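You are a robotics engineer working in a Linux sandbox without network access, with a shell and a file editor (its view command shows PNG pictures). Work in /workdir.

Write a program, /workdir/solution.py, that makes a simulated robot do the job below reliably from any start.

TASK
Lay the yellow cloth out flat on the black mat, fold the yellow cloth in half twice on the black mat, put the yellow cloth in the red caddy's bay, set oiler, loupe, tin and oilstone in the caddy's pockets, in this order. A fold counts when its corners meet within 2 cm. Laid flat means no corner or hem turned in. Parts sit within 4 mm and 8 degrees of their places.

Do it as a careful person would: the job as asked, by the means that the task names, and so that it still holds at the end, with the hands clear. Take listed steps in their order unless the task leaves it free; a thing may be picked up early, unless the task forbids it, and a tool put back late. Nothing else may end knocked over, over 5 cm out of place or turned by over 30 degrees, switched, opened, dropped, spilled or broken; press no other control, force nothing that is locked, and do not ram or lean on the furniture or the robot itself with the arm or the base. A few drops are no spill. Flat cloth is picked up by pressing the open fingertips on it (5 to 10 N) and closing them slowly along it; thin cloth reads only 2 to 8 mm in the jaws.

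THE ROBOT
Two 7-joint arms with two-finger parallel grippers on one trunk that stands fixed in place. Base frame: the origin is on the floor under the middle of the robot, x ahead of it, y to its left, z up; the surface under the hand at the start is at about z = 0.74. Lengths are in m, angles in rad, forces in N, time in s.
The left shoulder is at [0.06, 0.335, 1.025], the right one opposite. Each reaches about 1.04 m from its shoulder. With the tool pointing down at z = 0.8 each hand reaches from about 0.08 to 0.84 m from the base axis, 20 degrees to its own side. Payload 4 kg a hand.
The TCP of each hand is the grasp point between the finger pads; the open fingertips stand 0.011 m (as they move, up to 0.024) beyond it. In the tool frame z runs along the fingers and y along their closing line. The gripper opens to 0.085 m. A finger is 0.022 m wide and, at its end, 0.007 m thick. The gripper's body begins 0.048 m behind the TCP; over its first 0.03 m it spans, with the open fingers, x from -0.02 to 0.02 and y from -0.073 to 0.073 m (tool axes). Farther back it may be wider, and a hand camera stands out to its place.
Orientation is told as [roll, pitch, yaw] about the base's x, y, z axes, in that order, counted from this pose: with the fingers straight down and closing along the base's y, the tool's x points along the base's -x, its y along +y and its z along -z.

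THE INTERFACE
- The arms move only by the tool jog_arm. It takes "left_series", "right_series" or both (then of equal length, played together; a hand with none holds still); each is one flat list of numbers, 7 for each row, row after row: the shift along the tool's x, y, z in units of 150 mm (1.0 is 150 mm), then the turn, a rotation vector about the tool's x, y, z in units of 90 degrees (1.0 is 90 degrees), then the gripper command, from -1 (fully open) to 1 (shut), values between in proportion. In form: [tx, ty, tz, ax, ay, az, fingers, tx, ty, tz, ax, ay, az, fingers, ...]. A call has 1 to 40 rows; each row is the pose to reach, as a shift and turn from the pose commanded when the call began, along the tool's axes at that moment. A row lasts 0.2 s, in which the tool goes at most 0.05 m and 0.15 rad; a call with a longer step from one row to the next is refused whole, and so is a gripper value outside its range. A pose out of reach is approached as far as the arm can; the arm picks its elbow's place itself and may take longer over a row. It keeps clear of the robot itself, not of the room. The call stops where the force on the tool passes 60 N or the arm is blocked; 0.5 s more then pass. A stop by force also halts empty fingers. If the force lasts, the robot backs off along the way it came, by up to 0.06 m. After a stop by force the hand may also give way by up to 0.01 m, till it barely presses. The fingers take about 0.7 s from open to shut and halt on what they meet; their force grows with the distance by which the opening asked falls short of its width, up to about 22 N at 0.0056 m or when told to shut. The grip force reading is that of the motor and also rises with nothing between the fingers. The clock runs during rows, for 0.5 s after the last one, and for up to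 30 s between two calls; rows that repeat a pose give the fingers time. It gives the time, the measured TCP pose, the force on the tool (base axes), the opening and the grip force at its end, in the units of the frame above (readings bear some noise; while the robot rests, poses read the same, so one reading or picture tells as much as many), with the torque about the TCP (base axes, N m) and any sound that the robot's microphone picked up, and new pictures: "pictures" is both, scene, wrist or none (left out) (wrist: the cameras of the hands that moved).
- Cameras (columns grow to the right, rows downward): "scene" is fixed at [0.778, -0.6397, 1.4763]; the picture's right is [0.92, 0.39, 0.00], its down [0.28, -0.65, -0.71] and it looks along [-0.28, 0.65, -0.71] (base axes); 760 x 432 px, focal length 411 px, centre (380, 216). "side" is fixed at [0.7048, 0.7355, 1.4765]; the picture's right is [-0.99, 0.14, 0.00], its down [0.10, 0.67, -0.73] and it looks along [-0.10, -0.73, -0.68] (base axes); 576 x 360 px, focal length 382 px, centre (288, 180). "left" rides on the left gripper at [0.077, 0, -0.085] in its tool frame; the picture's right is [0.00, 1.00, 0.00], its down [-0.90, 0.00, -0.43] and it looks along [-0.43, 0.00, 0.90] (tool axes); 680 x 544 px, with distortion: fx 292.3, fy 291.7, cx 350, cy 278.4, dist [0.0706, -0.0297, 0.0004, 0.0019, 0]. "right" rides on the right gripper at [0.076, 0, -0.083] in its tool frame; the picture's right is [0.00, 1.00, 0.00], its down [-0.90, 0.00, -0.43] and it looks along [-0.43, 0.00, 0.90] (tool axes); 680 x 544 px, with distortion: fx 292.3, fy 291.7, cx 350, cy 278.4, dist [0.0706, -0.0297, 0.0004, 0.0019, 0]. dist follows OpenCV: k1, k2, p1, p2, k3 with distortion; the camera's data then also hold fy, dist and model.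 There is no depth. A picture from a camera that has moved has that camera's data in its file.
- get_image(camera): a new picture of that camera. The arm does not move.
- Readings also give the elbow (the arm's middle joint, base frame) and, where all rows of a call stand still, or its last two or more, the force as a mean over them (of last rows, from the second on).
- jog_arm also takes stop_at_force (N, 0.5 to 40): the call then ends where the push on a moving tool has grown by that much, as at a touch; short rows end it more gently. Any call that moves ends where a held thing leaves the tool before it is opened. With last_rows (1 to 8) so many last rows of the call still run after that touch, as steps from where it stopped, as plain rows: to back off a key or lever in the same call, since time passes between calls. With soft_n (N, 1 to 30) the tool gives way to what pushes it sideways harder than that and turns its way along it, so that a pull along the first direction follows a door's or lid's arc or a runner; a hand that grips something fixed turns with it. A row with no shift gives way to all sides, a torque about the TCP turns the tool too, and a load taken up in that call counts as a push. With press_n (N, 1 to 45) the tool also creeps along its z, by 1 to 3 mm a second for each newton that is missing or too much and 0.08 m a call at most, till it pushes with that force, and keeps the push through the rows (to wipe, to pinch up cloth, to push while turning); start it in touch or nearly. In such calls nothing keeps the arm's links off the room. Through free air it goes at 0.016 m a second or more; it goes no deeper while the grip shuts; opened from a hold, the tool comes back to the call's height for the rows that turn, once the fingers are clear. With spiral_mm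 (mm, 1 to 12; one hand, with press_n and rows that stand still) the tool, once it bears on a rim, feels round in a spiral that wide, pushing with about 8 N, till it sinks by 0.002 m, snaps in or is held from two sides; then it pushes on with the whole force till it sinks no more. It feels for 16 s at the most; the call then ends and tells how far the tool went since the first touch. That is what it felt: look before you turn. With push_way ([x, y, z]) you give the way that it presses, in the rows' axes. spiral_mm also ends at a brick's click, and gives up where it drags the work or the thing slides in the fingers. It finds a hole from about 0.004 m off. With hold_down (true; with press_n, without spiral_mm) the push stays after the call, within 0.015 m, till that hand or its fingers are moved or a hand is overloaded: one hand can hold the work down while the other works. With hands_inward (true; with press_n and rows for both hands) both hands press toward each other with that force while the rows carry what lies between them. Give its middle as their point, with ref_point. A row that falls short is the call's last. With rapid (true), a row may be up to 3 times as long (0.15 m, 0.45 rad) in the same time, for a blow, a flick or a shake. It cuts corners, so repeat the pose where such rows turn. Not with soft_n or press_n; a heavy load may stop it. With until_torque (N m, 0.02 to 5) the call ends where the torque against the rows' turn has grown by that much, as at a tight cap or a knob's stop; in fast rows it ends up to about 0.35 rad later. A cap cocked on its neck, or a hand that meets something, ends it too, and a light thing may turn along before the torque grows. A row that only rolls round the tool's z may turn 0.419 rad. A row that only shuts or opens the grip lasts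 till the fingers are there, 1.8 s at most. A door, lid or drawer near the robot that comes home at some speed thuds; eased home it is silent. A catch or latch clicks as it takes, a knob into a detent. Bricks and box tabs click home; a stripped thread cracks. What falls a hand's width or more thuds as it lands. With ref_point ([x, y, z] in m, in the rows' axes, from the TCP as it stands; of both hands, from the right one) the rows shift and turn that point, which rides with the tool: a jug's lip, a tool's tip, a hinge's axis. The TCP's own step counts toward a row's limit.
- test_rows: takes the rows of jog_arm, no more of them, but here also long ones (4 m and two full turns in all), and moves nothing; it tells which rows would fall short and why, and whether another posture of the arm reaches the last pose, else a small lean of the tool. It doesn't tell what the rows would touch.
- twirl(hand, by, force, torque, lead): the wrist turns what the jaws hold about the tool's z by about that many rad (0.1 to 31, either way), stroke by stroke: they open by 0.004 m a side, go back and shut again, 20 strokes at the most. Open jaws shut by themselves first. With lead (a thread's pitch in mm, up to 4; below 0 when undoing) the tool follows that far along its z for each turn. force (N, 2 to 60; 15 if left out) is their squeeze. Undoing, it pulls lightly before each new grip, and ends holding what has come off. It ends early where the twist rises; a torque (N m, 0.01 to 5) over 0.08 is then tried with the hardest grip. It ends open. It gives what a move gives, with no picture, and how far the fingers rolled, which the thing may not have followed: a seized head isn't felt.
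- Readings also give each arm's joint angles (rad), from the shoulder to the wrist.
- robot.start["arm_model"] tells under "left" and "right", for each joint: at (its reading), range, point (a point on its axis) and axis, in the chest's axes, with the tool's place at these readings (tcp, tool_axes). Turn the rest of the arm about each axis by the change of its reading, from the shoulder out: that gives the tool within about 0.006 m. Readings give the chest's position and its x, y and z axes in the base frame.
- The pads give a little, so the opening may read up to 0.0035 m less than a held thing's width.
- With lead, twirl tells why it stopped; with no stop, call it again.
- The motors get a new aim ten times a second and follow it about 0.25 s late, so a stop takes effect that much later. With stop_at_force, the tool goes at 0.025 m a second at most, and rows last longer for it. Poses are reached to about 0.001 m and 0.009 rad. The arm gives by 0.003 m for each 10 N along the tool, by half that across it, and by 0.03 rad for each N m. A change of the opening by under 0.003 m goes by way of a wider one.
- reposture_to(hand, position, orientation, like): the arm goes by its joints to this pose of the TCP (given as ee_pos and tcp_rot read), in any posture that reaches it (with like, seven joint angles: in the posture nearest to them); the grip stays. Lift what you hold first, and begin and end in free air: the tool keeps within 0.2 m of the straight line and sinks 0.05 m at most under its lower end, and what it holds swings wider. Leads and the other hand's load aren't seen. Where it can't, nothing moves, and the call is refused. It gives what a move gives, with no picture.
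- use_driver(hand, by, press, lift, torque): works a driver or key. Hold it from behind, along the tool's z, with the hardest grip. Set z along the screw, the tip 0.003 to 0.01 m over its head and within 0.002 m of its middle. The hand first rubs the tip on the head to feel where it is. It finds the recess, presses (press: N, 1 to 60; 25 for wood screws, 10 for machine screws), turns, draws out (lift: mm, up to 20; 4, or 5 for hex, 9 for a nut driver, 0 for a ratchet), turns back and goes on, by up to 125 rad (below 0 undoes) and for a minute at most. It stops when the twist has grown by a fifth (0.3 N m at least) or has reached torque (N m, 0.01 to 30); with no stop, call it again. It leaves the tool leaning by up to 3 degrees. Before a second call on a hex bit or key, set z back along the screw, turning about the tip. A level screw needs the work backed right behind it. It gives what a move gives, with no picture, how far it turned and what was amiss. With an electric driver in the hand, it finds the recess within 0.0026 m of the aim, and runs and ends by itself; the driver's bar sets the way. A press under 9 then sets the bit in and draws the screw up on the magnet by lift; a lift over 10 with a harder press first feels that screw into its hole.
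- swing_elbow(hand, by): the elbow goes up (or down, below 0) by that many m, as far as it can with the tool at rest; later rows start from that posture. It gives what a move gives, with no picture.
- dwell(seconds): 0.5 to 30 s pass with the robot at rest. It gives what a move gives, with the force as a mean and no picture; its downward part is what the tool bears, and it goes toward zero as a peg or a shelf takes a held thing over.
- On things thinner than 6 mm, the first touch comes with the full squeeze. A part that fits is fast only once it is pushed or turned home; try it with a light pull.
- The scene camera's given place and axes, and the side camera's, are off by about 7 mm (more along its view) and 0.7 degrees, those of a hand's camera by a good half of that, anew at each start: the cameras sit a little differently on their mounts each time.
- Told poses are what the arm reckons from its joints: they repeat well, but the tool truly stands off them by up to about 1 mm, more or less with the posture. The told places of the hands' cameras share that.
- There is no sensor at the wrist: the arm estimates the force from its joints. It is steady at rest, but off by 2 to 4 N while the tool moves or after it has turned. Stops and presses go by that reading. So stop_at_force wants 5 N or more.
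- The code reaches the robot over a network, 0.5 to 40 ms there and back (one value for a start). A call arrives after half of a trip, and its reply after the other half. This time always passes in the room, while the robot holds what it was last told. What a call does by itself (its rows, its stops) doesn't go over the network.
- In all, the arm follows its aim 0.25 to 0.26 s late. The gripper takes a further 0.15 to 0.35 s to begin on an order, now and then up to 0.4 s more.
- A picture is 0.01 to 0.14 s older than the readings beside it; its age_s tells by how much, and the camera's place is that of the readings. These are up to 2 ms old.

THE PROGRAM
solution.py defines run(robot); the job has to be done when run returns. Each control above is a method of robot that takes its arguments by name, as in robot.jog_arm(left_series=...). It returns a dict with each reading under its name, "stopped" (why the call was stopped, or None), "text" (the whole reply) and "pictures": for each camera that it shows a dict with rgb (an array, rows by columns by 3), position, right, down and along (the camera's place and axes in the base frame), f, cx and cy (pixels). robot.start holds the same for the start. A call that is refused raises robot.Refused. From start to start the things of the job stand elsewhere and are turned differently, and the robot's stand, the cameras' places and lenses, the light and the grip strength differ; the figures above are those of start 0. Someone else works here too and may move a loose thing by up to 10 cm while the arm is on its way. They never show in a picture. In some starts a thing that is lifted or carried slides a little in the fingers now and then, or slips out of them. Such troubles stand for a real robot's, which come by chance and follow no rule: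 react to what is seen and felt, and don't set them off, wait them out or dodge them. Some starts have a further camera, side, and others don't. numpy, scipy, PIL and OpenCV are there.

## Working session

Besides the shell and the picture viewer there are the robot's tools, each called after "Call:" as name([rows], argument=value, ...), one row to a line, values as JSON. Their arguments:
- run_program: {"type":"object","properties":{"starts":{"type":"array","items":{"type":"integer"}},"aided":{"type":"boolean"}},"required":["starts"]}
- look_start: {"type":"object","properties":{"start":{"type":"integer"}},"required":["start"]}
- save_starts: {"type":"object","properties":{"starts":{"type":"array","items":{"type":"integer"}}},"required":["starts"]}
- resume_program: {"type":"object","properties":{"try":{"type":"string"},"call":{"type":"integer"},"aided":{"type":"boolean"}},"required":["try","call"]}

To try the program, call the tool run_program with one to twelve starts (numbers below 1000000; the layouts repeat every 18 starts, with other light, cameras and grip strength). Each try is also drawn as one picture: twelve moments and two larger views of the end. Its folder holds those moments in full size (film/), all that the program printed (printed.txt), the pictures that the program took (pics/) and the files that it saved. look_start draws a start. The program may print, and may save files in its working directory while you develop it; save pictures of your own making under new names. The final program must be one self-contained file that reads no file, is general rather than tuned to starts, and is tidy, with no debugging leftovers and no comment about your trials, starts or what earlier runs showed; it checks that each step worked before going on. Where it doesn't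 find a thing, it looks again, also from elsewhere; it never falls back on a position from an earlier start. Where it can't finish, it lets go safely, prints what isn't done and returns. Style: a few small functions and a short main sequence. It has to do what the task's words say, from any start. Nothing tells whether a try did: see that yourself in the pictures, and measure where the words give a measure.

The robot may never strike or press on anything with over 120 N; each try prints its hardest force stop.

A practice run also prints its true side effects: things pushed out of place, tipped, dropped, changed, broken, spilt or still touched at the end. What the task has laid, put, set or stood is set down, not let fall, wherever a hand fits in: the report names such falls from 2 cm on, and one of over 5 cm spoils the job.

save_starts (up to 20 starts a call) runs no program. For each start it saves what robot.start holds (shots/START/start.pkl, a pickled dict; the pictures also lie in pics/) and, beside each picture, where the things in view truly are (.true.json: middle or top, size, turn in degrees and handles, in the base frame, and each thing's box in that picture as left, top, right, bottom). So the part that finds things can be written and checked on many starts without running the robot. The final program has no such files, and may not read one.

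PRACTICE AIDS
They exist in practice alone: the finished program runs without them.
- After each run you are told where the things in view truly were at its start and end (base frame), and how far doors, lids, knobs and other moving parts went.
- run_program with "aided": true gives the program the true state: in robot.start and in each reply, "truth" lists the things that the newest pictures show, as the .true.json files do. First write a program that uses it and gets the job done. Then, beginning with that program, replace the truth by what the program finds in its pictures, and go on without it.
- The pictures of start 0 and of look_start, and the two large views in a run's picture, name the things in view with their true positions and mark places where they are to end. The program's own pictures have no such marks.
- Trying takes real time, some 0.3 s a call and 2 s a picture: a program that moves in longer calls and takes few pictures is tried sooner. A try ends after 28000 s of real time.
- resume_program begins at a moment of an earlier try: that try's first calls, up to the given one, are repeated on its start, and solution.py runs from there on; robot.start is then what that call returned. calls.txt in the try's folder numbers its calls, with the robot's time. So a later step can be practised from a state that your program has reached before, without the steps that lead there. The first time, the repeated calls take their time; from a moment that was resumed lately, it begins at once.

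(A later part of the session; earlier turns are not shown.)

```bash
cd /workdir; ls; ls dev; wc -l dev/a_head.py dev/b_motion.py dev/c_vision.py dev/d_cloth.py dev/e_parts.py dev/f_main.py dev/dbg.py; cat dev/mk.sh; cat /tmp/p.py
```

```text
__pycache__
dev
dev_bak1
dev_bak2
dev_bak3
dev_bak4
dev_bak5
dev_bak6
dev_bak7
dev_bak8
dev_bak9
pics
runs
shots
solution.py
start0
summ.py
a_head.py
b_motion.py
c_vision.py
cz.py
d_cloth.py
dbg.py
dry.py
dry2.py
dry3.py
e1.py
e10.py
e11.py
e12.py
e13.py
e14.py
e15.py
e16.py
e17.py
e18.py
e19.py
e2.py
e20.py
e21.py
e22.py
e23.py
e24.py
e25.py
e26.py
e27.py
e28.py
e29.py
e3.py
e30.py
e31.py
e32.py
e33.py
e34.py
e35.py
e36.py
e37.py
e4.py
e40.py
e41.py
e42.py
e43.py
e44.py
e45.py
e5.py
e6.py
e7.py
e8.py
e9.py
e_parts.py
ed.py
ev.py
f1.py
f_main.py
fake.py
fk.py
flip.py
folds.py
hems.py
last.sh
lay.py
lay2.py
lay3.py
lib0.py
lint.py
mk.sh
mont.py
movedp.py
nips.py
off.py
old_d_cloth.py
packe.py
packf.py
packs.py
packv.py
pin.py
pin2.py
pin3.py
res.py
seq.py
show.sh
shown.sh
ss.py
stripf.py
sum.py
t34.sh
t35.sh
t36.sh
t37.sh
t_mat.py
tagv.py
trace.py
x2.sh
x_common.py
   96 dev/a_head.py
  210 dev/b_motion.py
  196 dev/c_vision.py
  717 dev/d_cloth.py
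  300 dev/e_parts.py
   35 dev/f_main.py
   71 dev/dbg.py
 1625 total
#!/bin/bash
# mk.sh main.py : debug build
cd /workdir; cat dev/a_head.py dev/b_motion.py dev/c_vision.py dev/d_cloth.py $(ls dev/e_parts.py 2>/dev/null) dev/dbg.py "$@" > solution.py; python3 dev/lint.py solution.py; date
def sub(f,a,b):
    f='/workdir/dev/'+f; s=open(f).read(); assert s.count(a)==1,(f,a,s.count(a)); open(f,'w').write(s.replace(a,b))

import re
def fn(s,name):
    return re.search(r'^def %s\(.*?(?=^def |^# ---|^class |\Z)'%name,s,re.S|re.M)[0]
def put(name,text,F='d_cloth.py'):
    F='/workdir/dev/'+F; s=open(F).read(); open(F,'w').write(s.replace(fn(s,name),text.lstrip('\n')+('\n\n' if text else '')))
```

```bash
cd /workdir; sed -n '460,1000p' dev/d_cloth.py
```

```text
            break
        flaws.append(2 * HEMS.sum() - sides_of(outline).sum())
    return outline


def spread(bench):
    """Hang the cloth up and lay it down until it lies flat on the mat; gives its outline."""
    mat, held, misses, history = bench.mat, [], 0, []
    while bench.rig.state["time"] < PATIENCE:
        outline = bench.see_cloth() if misses else touch_up(bench, bench.see_cloth())
        if lies_flat(mat, outline) and square_on(mat, outline):
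            return outline
        history.append(openness(outline))
        afresh = misses > 2 or not on_mat(mat, bench.cloth) or max(history) < max(history[:-3], default=-1) + 0.03
        other_hem = history[-1] < np.clip(max(history[:-1], default=0) + 0.03, 0.72, 0.95)
        ends = None if afresh else drape(bench, outline, held if other_hem else [], 0.004 * misses)
        if ends is None:
            ends, history = shake_out(bench, outline, held, misses), []
        if ends and not on_mat(mat, bench.cloth):
            bench.survey()
        if ends:
            held, bench.cloth = ends, mat[:2]
        misses = 0 if ends else misses + 1
    raise Failure("the cloth could not be laid flat")


# ---------------------------------------------------------------- folding

def crease_pinches(bench, outline):
    """Pinch poses at the middles of the near and the far hem, leaning clear of each other; None without room."""
    far_hand, corners, roll = nearest_hand(bench.mat), box_corners(outline), -side_of(bench.mat) * np.pi
    near, far = corners[::3].mean(0), corners[1:3].mean(0)
    along = unit(far - near)
    near, far = near + (0.012 - depth_in(outline, near)) * along, far - (0.012 - depth_in(outline, far)) * along
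    for splay, bend in sorted(itertools.product(np.arange(0, MAX_LEAN, 0.04), np.arange(0, 0.55, 0.1)), key=sum):
        poses = {other(far_hand): level_pinch(other(far_hand), near, bearing(along), CREASE_GAP, roll, splay * along),
                 far_hand: level_pinch(far_hand, far, bearing(along), CREASE_GAP, 0.0, bend * along)}
        if feasible([raised(poses, dz, PINCH_GAP) for dz in (0, 0.12)], bench.obstacles()):
            return poses
    return None


def halving_stations(bench, poses, way):
    """The way up until the halves hang together, and the way that lays them out.

    Where both hands reach past the table's edge, the halves are drawn up over it, which wipes their corners flat.
    """
    def station(xy, height, lean):
        leans = {hand: (1 - 1.5 * lean) * p[4:6] + (0.5 if hand == nearest_hand(mat) else -1) * lean * way for hand, p in poses.items()}
        return arranged({hand: (xy + tips_at(p)[:2] - middle, MAT_Z + height, p[3], 0.0, leans[hand]) for hand, p in poses.items()},
                        bench.obstacles())

    mat, side, middle = bench.mat, side_of(bench.mat), middle_of(poses)
    x, end = np.linalg.norm(tips_at(poses["left"])[:2] - middle) - 0.165, np.clip(0.1 - side * mat[1], -0.12, -0.01)
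    route = [(y, 0.03) for y in np.linspace(OFF_TABLE, end + 0.04, 5)] if side > 0 else [(end + 0.2, 0.135), (end + 0.09, 0.096)]
    route = [(from_frame(mat, [x, side * y]), height) for y, height in route + [(end, 0.008)]]
    return ([station(middle, 0.08, 0.1)] + [station(xy, 0.15, 0.3) for xy in np.linspace(middle, route[0][0], 5)],
            [station(xy, height, 0.4) for xy, height in route])


def halve(bench, outline):
    """Fold the cloth once: lift both ends of the crease and lay the halves out. The near hand keeps its hold."""
    rig, free, way = bench.rig, nearest_hand(bench.mat), direction(bench.mat[2] - side_of(bench.mat) * np.pi / 2)
    poses = crease_pinches(bench, outline)
    dbg_cloth("fold1", bench, poses or {})  #DBG
    if poses is None:
        bench.lane = -bench.lane
        smooth(bench, outline, 1)
    if poses is None or not pinch(bench, poses):
        return False
    up, down = halving_stations(bench, rig.poses(), way)
    bench.cloth = middle_of(down[-1]) - 0.08 * way
    if not (carry(rig, up, speed=0.1, hold=2) and carry(rig, down, speed=0.1)):
        give_up(bench, HANDS)
        return False
    carry(rig, [{free: changed(down[-1][free], 0, run * way, 0.015)} for run in (0.001, 0.002, 0.003, 0.004, 0.045)], speed=0.04)
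    let_go(bench, [free], 0.015)
    return True


def is_strip(mat, outline):
    """Whether the cloth lies folded once, corner on corner."""
    length, width = sides_of(outline)[[1 + side_of(mat), 1]]
    misfit = min((np.abs([length, width] - (hems + 0.003) * [1, 0.5]) / [0.012, 0.008]).max() for hems in (HEMS, HEMS[::-1]))
    dbg("STRIP?", round(openness(outline), 3), sides_of(outline).round(3), box_of(outline)[1].round(3), misfit.round(2))  #DBG
    return on_mat(mat, outline, 0) and misfit < 1 and 0.47 < openness(outline) < 0.55


def end_over_stations(bench, outline):
    """The ways to stand the strip's near end upright, to grip both its corners, and to lay it on the far end."""
    def station(*rows):
        return arranged({hand: (near + place[:2] @ axes, MAT_Z + place[2], angle + side * np.radians(heading), gap, lean @ axes)
                         for hand, (place, heading, gap, lean) in zip(hands, rows)}, bench.obstacles())

    def swung(turn):
        middle, radius = (held[0] + held[1]) / 2, (held[1] - held[0]) / 2
        place = middle - radius * np.cos(turn), middle + radius * np.cos(turn), np.sqrt(2) * radius * np.sin(turn)
        return place, 180 - 28 * turn, 0.0, (-0.2 * turn, -0.6)

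    def gripping(back, up, gap):
        return (0.02 - back, 0.02 - back, 0.004 + up), 135, gap, (0.49, 0.49)

    # Places are given from the open near corner: along the strip, toward its crease, and up.
    side, hands = side_of(bench.mat), (other(nearest_hand(bench.mat)), nearest_hand(bench.mat))
    near, far = box_corners(outline)[[3, 2] if side > 0 else [0, 1]]
    length, angle = np.linalg.norm(far - near), bearing(far - near)
    axes = np.array([direction(angle), direction(angle - side * np.pi / 2)])
    held = axes @ (tips_at(bench.rig.pose(hands[0]))[:2] - near)
    width = held[1] - 0.004
    stand = [station(swung(turn), gripping(0.032, up, 0.06)) for turn, up in ((0.3, 0.14), (0.7, 0.11), (1.15, 0.08), (1.6, 0.054))]
    grip = [station(swung(1.6), gripping(0, 0, gap)) for gap in (0.06, 0.06, 0.05, 0.04, 0.03, 0.02, 0.01, 0.0)]
    over = [station(((0.085, 0.1, 0.09), 120, 0.0, (-0.1, -0.9)), ((0.06, 0.026, 0.065), 110, 0.0, (0.4, 0.25))),
            station(((length / 2, width, 0.11), 90, 0.0, (0, -1.1)), ((length / 2, 0.025, 0.11), 90, 0.0, (0, 0.1))),
            station(((length - 0.06, width, 0.055), 35, 0.0, (0, -0.9)), ((length - 0.063, 0.022, 0.055), 90, 0.0, (-0.3, 0.1))),
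            station(((length - 0.02, width - 0.003, 0.012), 0, 0.0, (0, -0.65)), ((length - 0.025, 0.018, 0.01), 90, 0.0, (-0.4, 0.1)))]
    return stand, grip, over


def fold_over(bench):
    """Fold the strip, of which one hand still holds an end, a second time."""
    rig, free = bench.rig, nearest_hand(bench.mat)
    rig.go(free, viewpoint(free, bench.cloth, 0.4, 1.5 * side_of(bench.mat), FULL_GAP))
    outline = spot_cloth(rig.picture(free))
    dbg_cloth("strip", bench)  #DBG
    if outline is not None and is_strip(bench.mat, outline):
        stand, grip, over = end_over_stations(bench, outline)
        rig.go(free, stand[0][free])
        if carry(rig, stand + grip, speed=0.07, hold=3) and holding(rig, HANDS) == list(HANDS) and carry(rig, over, speed=0.08):
            dbg_note(rig, f"over {[rig.gap(hand) for hand in HANDS]}")  #DBG
            ends = let_go(bench, (free, other(free)), 0.03)
            dbg_note(rig, "over released")  #DBG
            way = direction(bearing(ends[0] - ends[1]) - side_of(bench.mat) * 1.2)
            iron(bench, free, ends[0] + 0.028 * way, way, 0.07, 0.003)
            bench.cloth = np.mean(ends, axis=0) - 0.05 * direction(bench.mat[2])
            return True
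    give_up(bench, HANDS)
    return False


def inner_edge(view, corner, along, inward):
    """How far inside a side of the folded cloth, at its open corner, the edge of a layer shows; zero if none does."""
    depths, runs = np.meshgrid(np.arange(0, 0.055, 0.0005), np.arange(0.012, 0.05, 0.001))
    shade, yellow, lines = np.log(view.rgb[..., 1] + 1), view.mask(YELLOW), []
    for slope in np.linspace(-0.2, 0.2, 9):
        points = at_height(corner + np.dstack([runs, depths + slope * (runs - 0.006)]) @ [along, inward], MAT_Z + 0.003)
        inside = ndimage.minimum_filter1d(view.sample(points, yellow) > 0.99, 9)
        line = np.median(ndimage.gaussian_filter1d(view.sample(points, shade), 1.5, order=1) * inside, axis=0)
        lines.append(np.abs(line - ndimage.median_filter(line, 25)))
    line = np.max(lines, axis=0)
    return depths[0, (line > 0.011) & (line == ndimage.maximum_filter1d(line, 25))].max(initial=0)


class Packet:
    """The twice-folded cloth as seen from close by, its last crease lying near `crease`.

    Its `corners` begin with the open one, followed by the crease's ends. At the open one, the top layer
    ends at `top`, and the two outermost layers at `steps`.
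    """

    def __init__(self, bench, crease):
        view = look(bench.rig, nearest_hand(bench.cloth), bench.cloth, 0.27)
        self.outline = outline = spot_cloth(view)
        if outline is None:
            raise Failure("the folded cloth is not where it was laid")
        dbg_cloth("close", bench)  #DBG
        turns = [np.roll(box_corners(outline)[::side_of(bench.mat)], k, 0) for k in range(4)]
        self.corners = corners = min(turns, key=lambda turn: np.linalg.norm(turn[1:3].mean(0) - crease))
        self.axes = axes = np.array([unit(corners[k] - corners[0]) for k in (1, 3)])
        self.steps = outline[np.argmin(outline @ axes.T @ [[3, 1], [1, 3]], axis=0)]
        self.top = corners[0] + [inner_edge(view, corners[0], *axes[::-1]), inner_edge(view, corners[0], *axes)] @ axes
        if depth_in(outline, self.top) < 0:
            self.top = min(self.steps, key=lambda step: np.linalg.norm(step - self.top))
        self.apart = max(np.linalg.norm(a - b) for a, b in itertools.combinations([self.top, *self.steps], 2))
        self.lag = self.steps.mean(0) + 0.002 * axes.sum(0) - self.top
        self.misfit = np.abs(np.sort(box_of(outline)[1]) - HEMS / 2).max()
        dbg("PACKET?", round(openness(outline), 3), np.sort(box_of(outline)[1]).round(3), ((np.vstack([self.steps, self.top]) - corners[0]) @ axes.T * 1000).round().tolist(), "apart", self.apart.round(3))  #DBG
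        bench.cloth = corners.mean(0)


def nudge(bench, packet):
    """Slide the top layer's corner onto the others with the shut fingertips."""
    hand, spot = nearest_hand(packet.top), packet.top + 0.018 * packet.axes.sum(0)
    shift = packet.lag
    stroke = [{hand: on_tips(hand, xy, MAT_Z + 0.003, outward(hand, spot), 0.0)} for xy in (spot, spot + shift)]
    dbg("NUDGE", (-packet.axes @ shift * 1000).round())  #DBG
    if feasible(stroke, bench.obstacles()):
        if touch_down(bench.rig, stroke[0]):
            carry(bench.rig, stroke[:1] + stroke, speed=0.015, hold=2)
        rise(bench.rig, [hand], 0.02, 0.12)


# ---------------------------------------------------------------- stowing

def in_bay(caddy, outline):
    return np.all(np.abs(to_frame(caddy, outline) - BAY) < BAY_SIDES / 2)


def tow_route(caddy, start, inward):
    """Places, heights and directions to swing the folded cloth round on the mat and draw it over the rim."""
    pivot, final = start + TOW_ARM * direction(inward), caddy[2] + np.pi / 2
    turns = np.linspace(inward, final, int(abs(final - inward) / 0.3) + 1)
    way_in = [(from_frame(caddy, BAY + [0, y]), height, final) for y, height in ((0.16, 0.038), (0.07, 0.038), (-0.02, 0.02))
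              if y < to_frame(caddy, pivot)[1] - TOW_ARM]
    swing = [(pivot - TOW_ARM * direction(turn), turn) for turn in turns]
    swing = [(xy, np.interp(to_frame(caddy, xy)[1], [0.18, 0.27], [0.038, 0.012]), turn) for xy, turn in swing]
    return swing + way_in + [(from_frame(caddy, BAY + [0, -0.065]), 0.005, final)]


def tow(bench, packet, bite):
    """Pinch the middle of the last crease and draw the cloth into the bay; gives where the hand let go."""
    rig, hand, middle, way = bench.rig, nearest_hand(bench.caddy), packet.corners[1:3].mean(0), -packet.axes[0]
    # One finger pins all four layers, `bite` inside the crease, while the other pushes the crease up against it.
    spot, inward = middle + (bite - depth_in(packet.outline, middle)) * way, bearing(way)
    p = level_pinch(hand, spot - PINCH_GAP / 2 * way, inward - np.pi / 2, PINCH_GAP, np.pi / 2 - inward, 0.1 * way)
    dbg_cloth("stow", bench, {hand: p})  #DBG
    if not pinch(bench, {hand: p}, way):
        return middle
    dbg_note(rig, f"grip {rig.gap(hand)}")  #DBG
    rig.go(hand, *[on_tips(hand, xy, MAT_Z + height, p[3] + turn - inward, 0.0, lean=0.5 * direction(turn))
                   for xy, height, turn in tow_route(bench.caddy, spot, inward)], speed=0.08)
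    end = tips_at(rig.pose(hand))[:2]
    bench.cloth = end + 0.06 * direction(rig.pose(hand)[3] - p[3] + inward)
    release(rig, hand, 0.02)
    return end


def stow(bench):
    """Put the folded cloth in the bay; false if it is not, or does not stay, well folded."""
    crease = bench.cloth - 0.08 * direction(bench.mat[2])
    for bite in (0.026, 0.02, 0.03, 0.023):
        packet = Packet(bench, crease)
        for _ in range(2):
            if np.linalg.norm(packet.lag) > 0.009 and packet.misfit < 0.025:
                nudge(bench, packet)
                packet = Packet(bench, crease)
        if packet.misfit > 0.025 or in_bay(bench.caddy, packet.outline):
            return True
        bench.find_caddy()
        crease = tow(bench, packet, bite)
    return False


def put_cloth_away(bench):
    """Spread, fold and stow the cloth, beginning anew whenever a step does not come out right."""
    trouble = None
    for _ in range(20):
        try:
            if trouble:
                stand_back(bench)
            trouble = None
            if halve(bench, spread(bench)) and fold_over(bench) and stow(bench):
                return
        except (Failure, bench.rig.robot.Refused) as error:
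            dbg("Failure (caught)", error, __import__("traceback").format_exc())  #DBG
            trouble = error
    raise Failure(trouble or "the cloth could not be folded and stowed")
```

```bash
cd /workdir; cat dev/a_head.py dev/b_motion.py
```

```text
"""Spread and fold the yellow cloth, lay it in the caddy, then fill the caddy's pockets."""
import itertools
from collections import namedtuple

import cv2
import numpy as np
from scipy import ndimage
from scipy.optimize import least_squares, minimize
from scipy.spatial.transform import Rotation

HANDS = ("left", "right")
SHOULDER = {"left": np.array([0.06, 0.335, 1.025]), "right": np.array([0.06, -0.335, 1.025])}
UPPER_ARM, FOREARM = 0.421, 0.314
ARM_REACH = 0.716       # shoulder to wrist, elbow still a little bent
ARM_FOLDED = 0.27       # the same, elbow nearly fully bent
HAND_LENGTH = 0.31      # wrist to TCP
FULL_GAP = 0.085
EMPTY = 0.0006          # shut fingers that read less hold nothing
FINGER_ROW = 305        # below this row a hand's picture shows its own fingers
MAX_LEAN = 0.72         # more would bring the hand's body down on the table
TABLE_Z = 0.74
MAT_Z = 0.743
MAT_SIDE = 0.4
OFF_TABLE = 0.245       # this far to the left of the mat's middle, cloth hangs down beside the table
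HEMS = np.array([0.276, 0.296])
PATIENCE = 2700         # seconds after which the cloth is given up
PINCH_GAP = 0.038
CREASE_GAP = 0.029      # a narrow pinch leaves the cloth only one place to buckle
TOW_ARM = 0.1           # the folded cloth swings round a point this far behind the crease that it is drawn by
SQUARE = np.array([[-1, -1], [1, -1], [1, 1], [-1, 1]])
CADDY_SIDES = np.array([0.264, 0.24])
FLOOR_Z, STRIP_Z = 0.744, 0.76      # the caddy's floor, and the top of its strip of pockets
BAY = np.array([0.032, 0.0])        # the bay's middle in the caddy's frame
BAY_SIDES = np.array([0.192, 0.232])

# Colours are ranges of hue, saturation and brightness, in pictures scaled so that the mat is MAT_GREY.
MAT_GREY = 60
YELLOW = (33, 62), (0.42, 1), (40, 999)
RED = (-12, 11), (0.42, 1), (15, 999)
CREAM = (28, 62), (0.13, 0.4), (85, 999)
BLACK = (0, 360), (0, 0.45), (0, 85)
GLASS = (188, 216), (0.14, 0.5), (50, 999)
BLUE = (205, 238), (0.17, 0.68), (50, 999)
ORANGE = (12, 31), (0.42, 1), (45, 999)

# A part has `sides` (one figure if round) at the height `level`, where the fingers take it `bite` deep. Its pocket
# has the sides `hole` and lies at `pocket`; the hand fits in there at `heading` and `lean` (caddy's frame).
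Part = namedtuple("Part", "name colours sides level height bite pocket hole heading lean")
PARTS = (
    Part("oiler", (CREAM, RED), (0.04,), 0.066, 0.118, 0.015, (-0.1, 0.092), (0.0425,), 0.0, 0.0),
    Part("loupe", (GLASS, BLACK), (0.033,), 0.039, 0.04, 0.016, (-0.1, 0.0485), (0.031,), np.pi / 2, 0.4),
    Part("tin", (BLUE,), (0.05,), 0.032, 0.032, 0.013, (-0.1, -0.002), (0.0525,), 0.63, 0.0),
    Part("oilstone", (ORANGE,), (0.025, 0.07), 0.025, 0.025, 0.011, (-0.1, -0.0775), (0.028, 0.073), np.pi / 2, 0.0))


class Failure(Exception):
    """A step of the job cannot be finished."""


# ---------------------------------------------------------------- geometry

def unit(v):
    return np.asarray(v, float) / max(np.linalg.norm(v), 1e-9)


def direction(angle):
    return np.array([np.cos(angle), np.sin(angle)])


def bearing(v):
    return float(np.arctan2(v[1], v[0]))


def wrap(angle, period=2 * np.pi):
    return (angle + period / 2) % period - period / 2


def leftward(v):
    return np.array([-v[1], v[0]])


def from_frame(frame, points):
    """Base coordinates of points given in a flat frame (x, y, angle)."""
    ahead = direction(frame[2])
    return np.asarray(points, float) @ np.array([ahead, leftward(ahead)]) + frame[:2]


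def to_frame(frame, points):
    ahead = direction(frame[2])
    return (np.asarray(points, float) - frame[:2]) @ np.array([ahead, leftward(ahead)]).T


def at_height(points, z):
    points = np.asarray(points, float)
    return np.concatenate([points, np.broadcast_to(z, points.shape[:-1])[..., None]], -1)


# ---------------------------------------------------------------- motion
# A pose is [x, y, z, heading, lean x, lean y, gap]. The heading is the side on which the
# hand's camera stands; the lean is how far, and which way, the fingers point off the vertical.

def pose(xy, z, heading, gap, lean=(0.0, 0.0)):
    return np.array([xy[0], xy[1], z, heading, lean[0], lean[1], gap])


def changed(p, dz=0.0, shift=(0.0, 0.0), gap=None):
    return pose(p[:2] + shift, p[2] + dz, p[3], p[6] if gap is None else gap, p[4:6])


def tool_axes(p):
    turn = Rotation.from_rotvec([p[5], -p[4], 0]) * Rotation.from_euler("z", p[3])
    return turn.as_matrix() @ np.diag([1.0, -1.0, -1.0])


def attitude(axes, near):
    """The heading, of those that fit the one closest to `near`, and the lean of a tool with these axes."""
    lean = unit(axes[:2, 2]) * np.arccos(np.clip(-axes[2, 2], -1, 1))
    side = Rotation.from_rotvec([-lean[1], lean[0], 0]).apply(axes[:, 0])
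    return near + wrap(bearing(side) - near), lean


def outward(hand, xy):
    return bearing(np.asarray(xy[:2]) - SHOULDER[hand][:2])


def arm_joints(hand, p):
    """Where the elbow and the wrist are, with the elbow held up."""
    wrist = p[:3] - HAND_LENGTH * tool_axes(p)[:, 2]
    span = np.linalg.norm(wrist - SHOULDER[hand])
    along = unit(wrist - SHOULDER[hand])
    ahead = min((UPPER_ARM ** 2 - FOREARM ** 2 + span ** 2) / (2 * span), UPPER_ARM)
    up = unit([0, 0, 1] - along[2] * along)
    return SHOULDER[hand] + ahead * along + np.sqrt(UPPER_ARM ** 2 - ahead ** 2) * up, wrist


def stretch(hand, p):
    return np.linalg.norm(arm_joints(hand, p)[1] - SHOULDER[hand])


def reachable(hand, p):
    elbow, wrist = arm_joints(hand, p)
    return stretch(hand, p) <= ARM_REACH and unit(wrist - elbow) @ tool_axes(p)[:, 2] > -0.25


def body(hand, p):
    """Balls [x, y, z, radius] that cover the fingers, the hand with its cameras and the arm."""
    finger, knuckle = p[6] / 2 + 0.004, 0.038 + p[6] / 8
    balls = [(0.055, 0, -0.165, 0.045), (0, 0, -0.11, 0.045), (0, 0, -0.17, 0.048), (0, 0, -0.24, 0.05)]
    for side in (-1, 1):
        balls += [(0, side * finger, 0.01, 0.013), (0, side * (finger + 0.008), -0.025, 0.02),
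                  (0, side * knuckle, -0.065, 0.028), (side * 0.072, 0, -0.095, 0.03)]
    balls = np.array(balls)
    balls[:, :3] = balls[:, :3] @ tool_axes(p).T + p[:3]
    elbow, wrist = arm_joints(hand, p)
    return np.vstack([balls, at_height(np.linspace(elbow, wrist, 6), 0.055), at_height(np.linspace(SHOULDER[hand], elbow, 10), 0.025)])


def clearance(balls, others):
    apart = np.linalg.norm(balls[:, None, :3] - others[:, :3], axis=2)
    return np.min(apart - balls[:, 3:] - others[:, 3], initial=1.0)


def arms_apart(poses):
    return clearance(*(body(hand, poses[hand]) for hand in HANDS))


def leaned(hand, p, way=None):
    """The pose with just enough added lean, outward or along `way`, to be within reach."""
    way = direction(outward(hand, p)) if way is None else way
    p = p.copy()
    while not reachable(hand, p) and np.linalg.norm(p[4:6]) < 1.5:
        p[4:6] += 0.02 * way
    return p


def rest_pose(hand):
    """A pose beside the work, out of the other arm's way."""
    return pose(SHOULDER[hand][:2] * [1, 1.1] + [0.4, 0], 1.05, 0.0, FULL_GAP)


def other(hand):
    return HANDS[hand == "left"]


def nearest_hand(xy):
    return min(HANDS, key=lambda hand: np.linalg.norm(xy[:2] - SHOULDER[hand][:2]))


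class Rig:
    """The robot, moved by poses in the base frame."""

    def __init__(self, robot):
        self.robot = robot
        self.state = robot.start
        self.heading = {hand: outward(hand, robot.start[hand + "_ee_pos"]) + side * robot.start[hand + "_joint angles"][6]
                        for hand, side in zip(HANDS, (-1, 1))}
        self.grip = {hand: FULL_GAP for hand in HANDS}
        self.cameras = {}

    def gap(self, hand):
        return self.state[hand + "_finger_gap"]

    def pose(self, hand):
        """The measured pose, with the gap that was last asked for."""
        axes = Rotation.from_euler("xyz", self.state[hand + "_tcp_rot"]).as_matrix() * [-1, 1, -1]
        heading, lean = attitude(axes, self.heading[hand])
        place = self.state[hand + "_ee_pos"]
        return pose(place, place[2], heading, self.grip[hand], lean)

    def poses(self, hands=HANDS):
        return {hand: self.pose(hand) for hand in hands}

    def is_at(self, hand, p):
        return np.linalg.norm(self.pose(hand)[:3] - p[:3]) < 0.015

    def play(self, rows, **options):
        """Run one pose a row for each hand given; tells whether it ran without a stop."""
        for first in range(0, len(next(iter(rows.values()))), 40):
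            series = {}
            for hand, poses in rows.items():
                start = self.pose(hand)
                axes = tool_axes(start)
                numbers = []
                for p in poses[first:first + 40]:
                    numbers += list(axes.T @ (p[:3] - start[:3]) / 0.15)
                    numbers += list(Rotation.from_matrix(axes.T @ tool_axes(p)).as_rotvec() / (np.pi / 2))
                    numbers.append(np.clip(1 - 2 * p[6] / FULL_GAP, -1, 1))
                    self.heading[hand], self.grip[hand] = p[3], p[6]
                series[hand + "_series"] = [float(n) for n in numbers]
            self.state = self.robot.jog_arm(**series, **options)
            dbg_call(self, rows, first, options)  #DBG
            if self.state["stopped"]:
                return False
        return True

    def rows_through(self, paths, speed=0.24):
        last = {hand: self.pose(hand) for hand in paths}
        rows = {hand: [] for hand in paths}
        for goals in zip(*paths.values()):
            steps = [goal - last[hand] for hand, goal in zip(paths, goals)]
            count = max(max(np.linalg.norm(s[:3]) / (0.2 * speed), np.linalg.norm(s[3:6]) / 0.125) for s in steps)
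            for hand, goal in zip(paths, goals):
                rows[hand] += list(np.linspace(last[hand], goal, int(count) + 2)[1:])
                last[hand] = goal
        return rows

    def arms_meet(self, rows):
        now = {hand: self.pose(hand) for hand in HANDS}
        least = min(arms_apart({**now, **dict(zip(rows, row))}) for row in zip(*rows.values()))
        return least < min(0.0, arms_apart(now) - 0.005)

    def move(self, paths, speed=0.24, hold=0, **options):
        """Lead the hands through their waypoints, in step with each other."""
        rows = self.rows_through(paths, speed)
        if self.arms_meet(rows):
            raise Failure("the arms would have met")
        rows = {hand: poses + poses[-1:] * hold for hand, poses in rows.items()}
        for _ in range(4):
            if self.play(rows, **options):
                return True
            # Cloth that slides off an open finger also ends a call; the move then goes on.
            hand = next(iter(rows))
            if "left the tool" not in self.state["stopped"] or any(self.gap(h) < EMPTY and self.grip[h] == 0 for h in rows):
                break
            reached = np.argmin([np.linalg.norm(p[:6] - self.pose(hand)[:6]) for p in rows[hand]])
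            rows = self.rows_through({hand: poses[reached:] for hand, poses in rows.items()})
        return False

    def travel(self, goals):
        """Take empty hands to poses in free air; where their ways cross, one draws back first."""
        paths = {hand: [goal] for hand, goal in goals.items()}
        for hand in goals:
            if self.state[hand + "_joint angles"][5] < -0.5:
                self.unwind(hand)
        for hand in sorted(HANDS, key=lambda hand: self.arms_meet(self.rows_through({hand: [rest_pose(hand)]}))):
            if self.arms_meet(self.rows_through(paths)):
                self.go(hand, rest_pose(hand))
        self.move(paths)
        for hand, goal in goals.items():
            if not self.is_at(hand, goal) and not self.arms_meet(self.rows_through({hand: [goal]})):
                self.go(hand, goal)
        for hand, goal in goals.items():
            if not self.is_at(hand, goal):
                self.unwind(hand)
                self.go(hand, goal)

    def unwind(self, hand):
        """Bring an arm whose wrist is bent backward, or that is caught at a joint's limit, to its plain posture."""
        dbg("UNWIND", hand, self.state[hand + "_joint angles"])  #DBG
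        try:
            self.state = self.robot.reposture_to(
                hand=hand, position=[float(v) for v in rest_pose(hand)[:3]], orientation=[0.0, 0.0, np.pi],
                like=[0.0, 0.2, 0.0, 1.7, 0.0, 1.25, 0.0])
            dbg_truth(self.state)  #DBG
            self.heading[hand] = 0.0
        except self.robot.Refused:
            self.go(hand, rest_pose(hand))

    def go(self, hand, *waypoints, **options):
        return self.move({hand: waypoints}, **options)

    def picture(self, camera):
        reply = self.robot.get_image(camera=camera)
        dbg_truth(reply)  #DBG
        return View(reply["pictures"][camera], *self.cameras.get(camera, ()))
```

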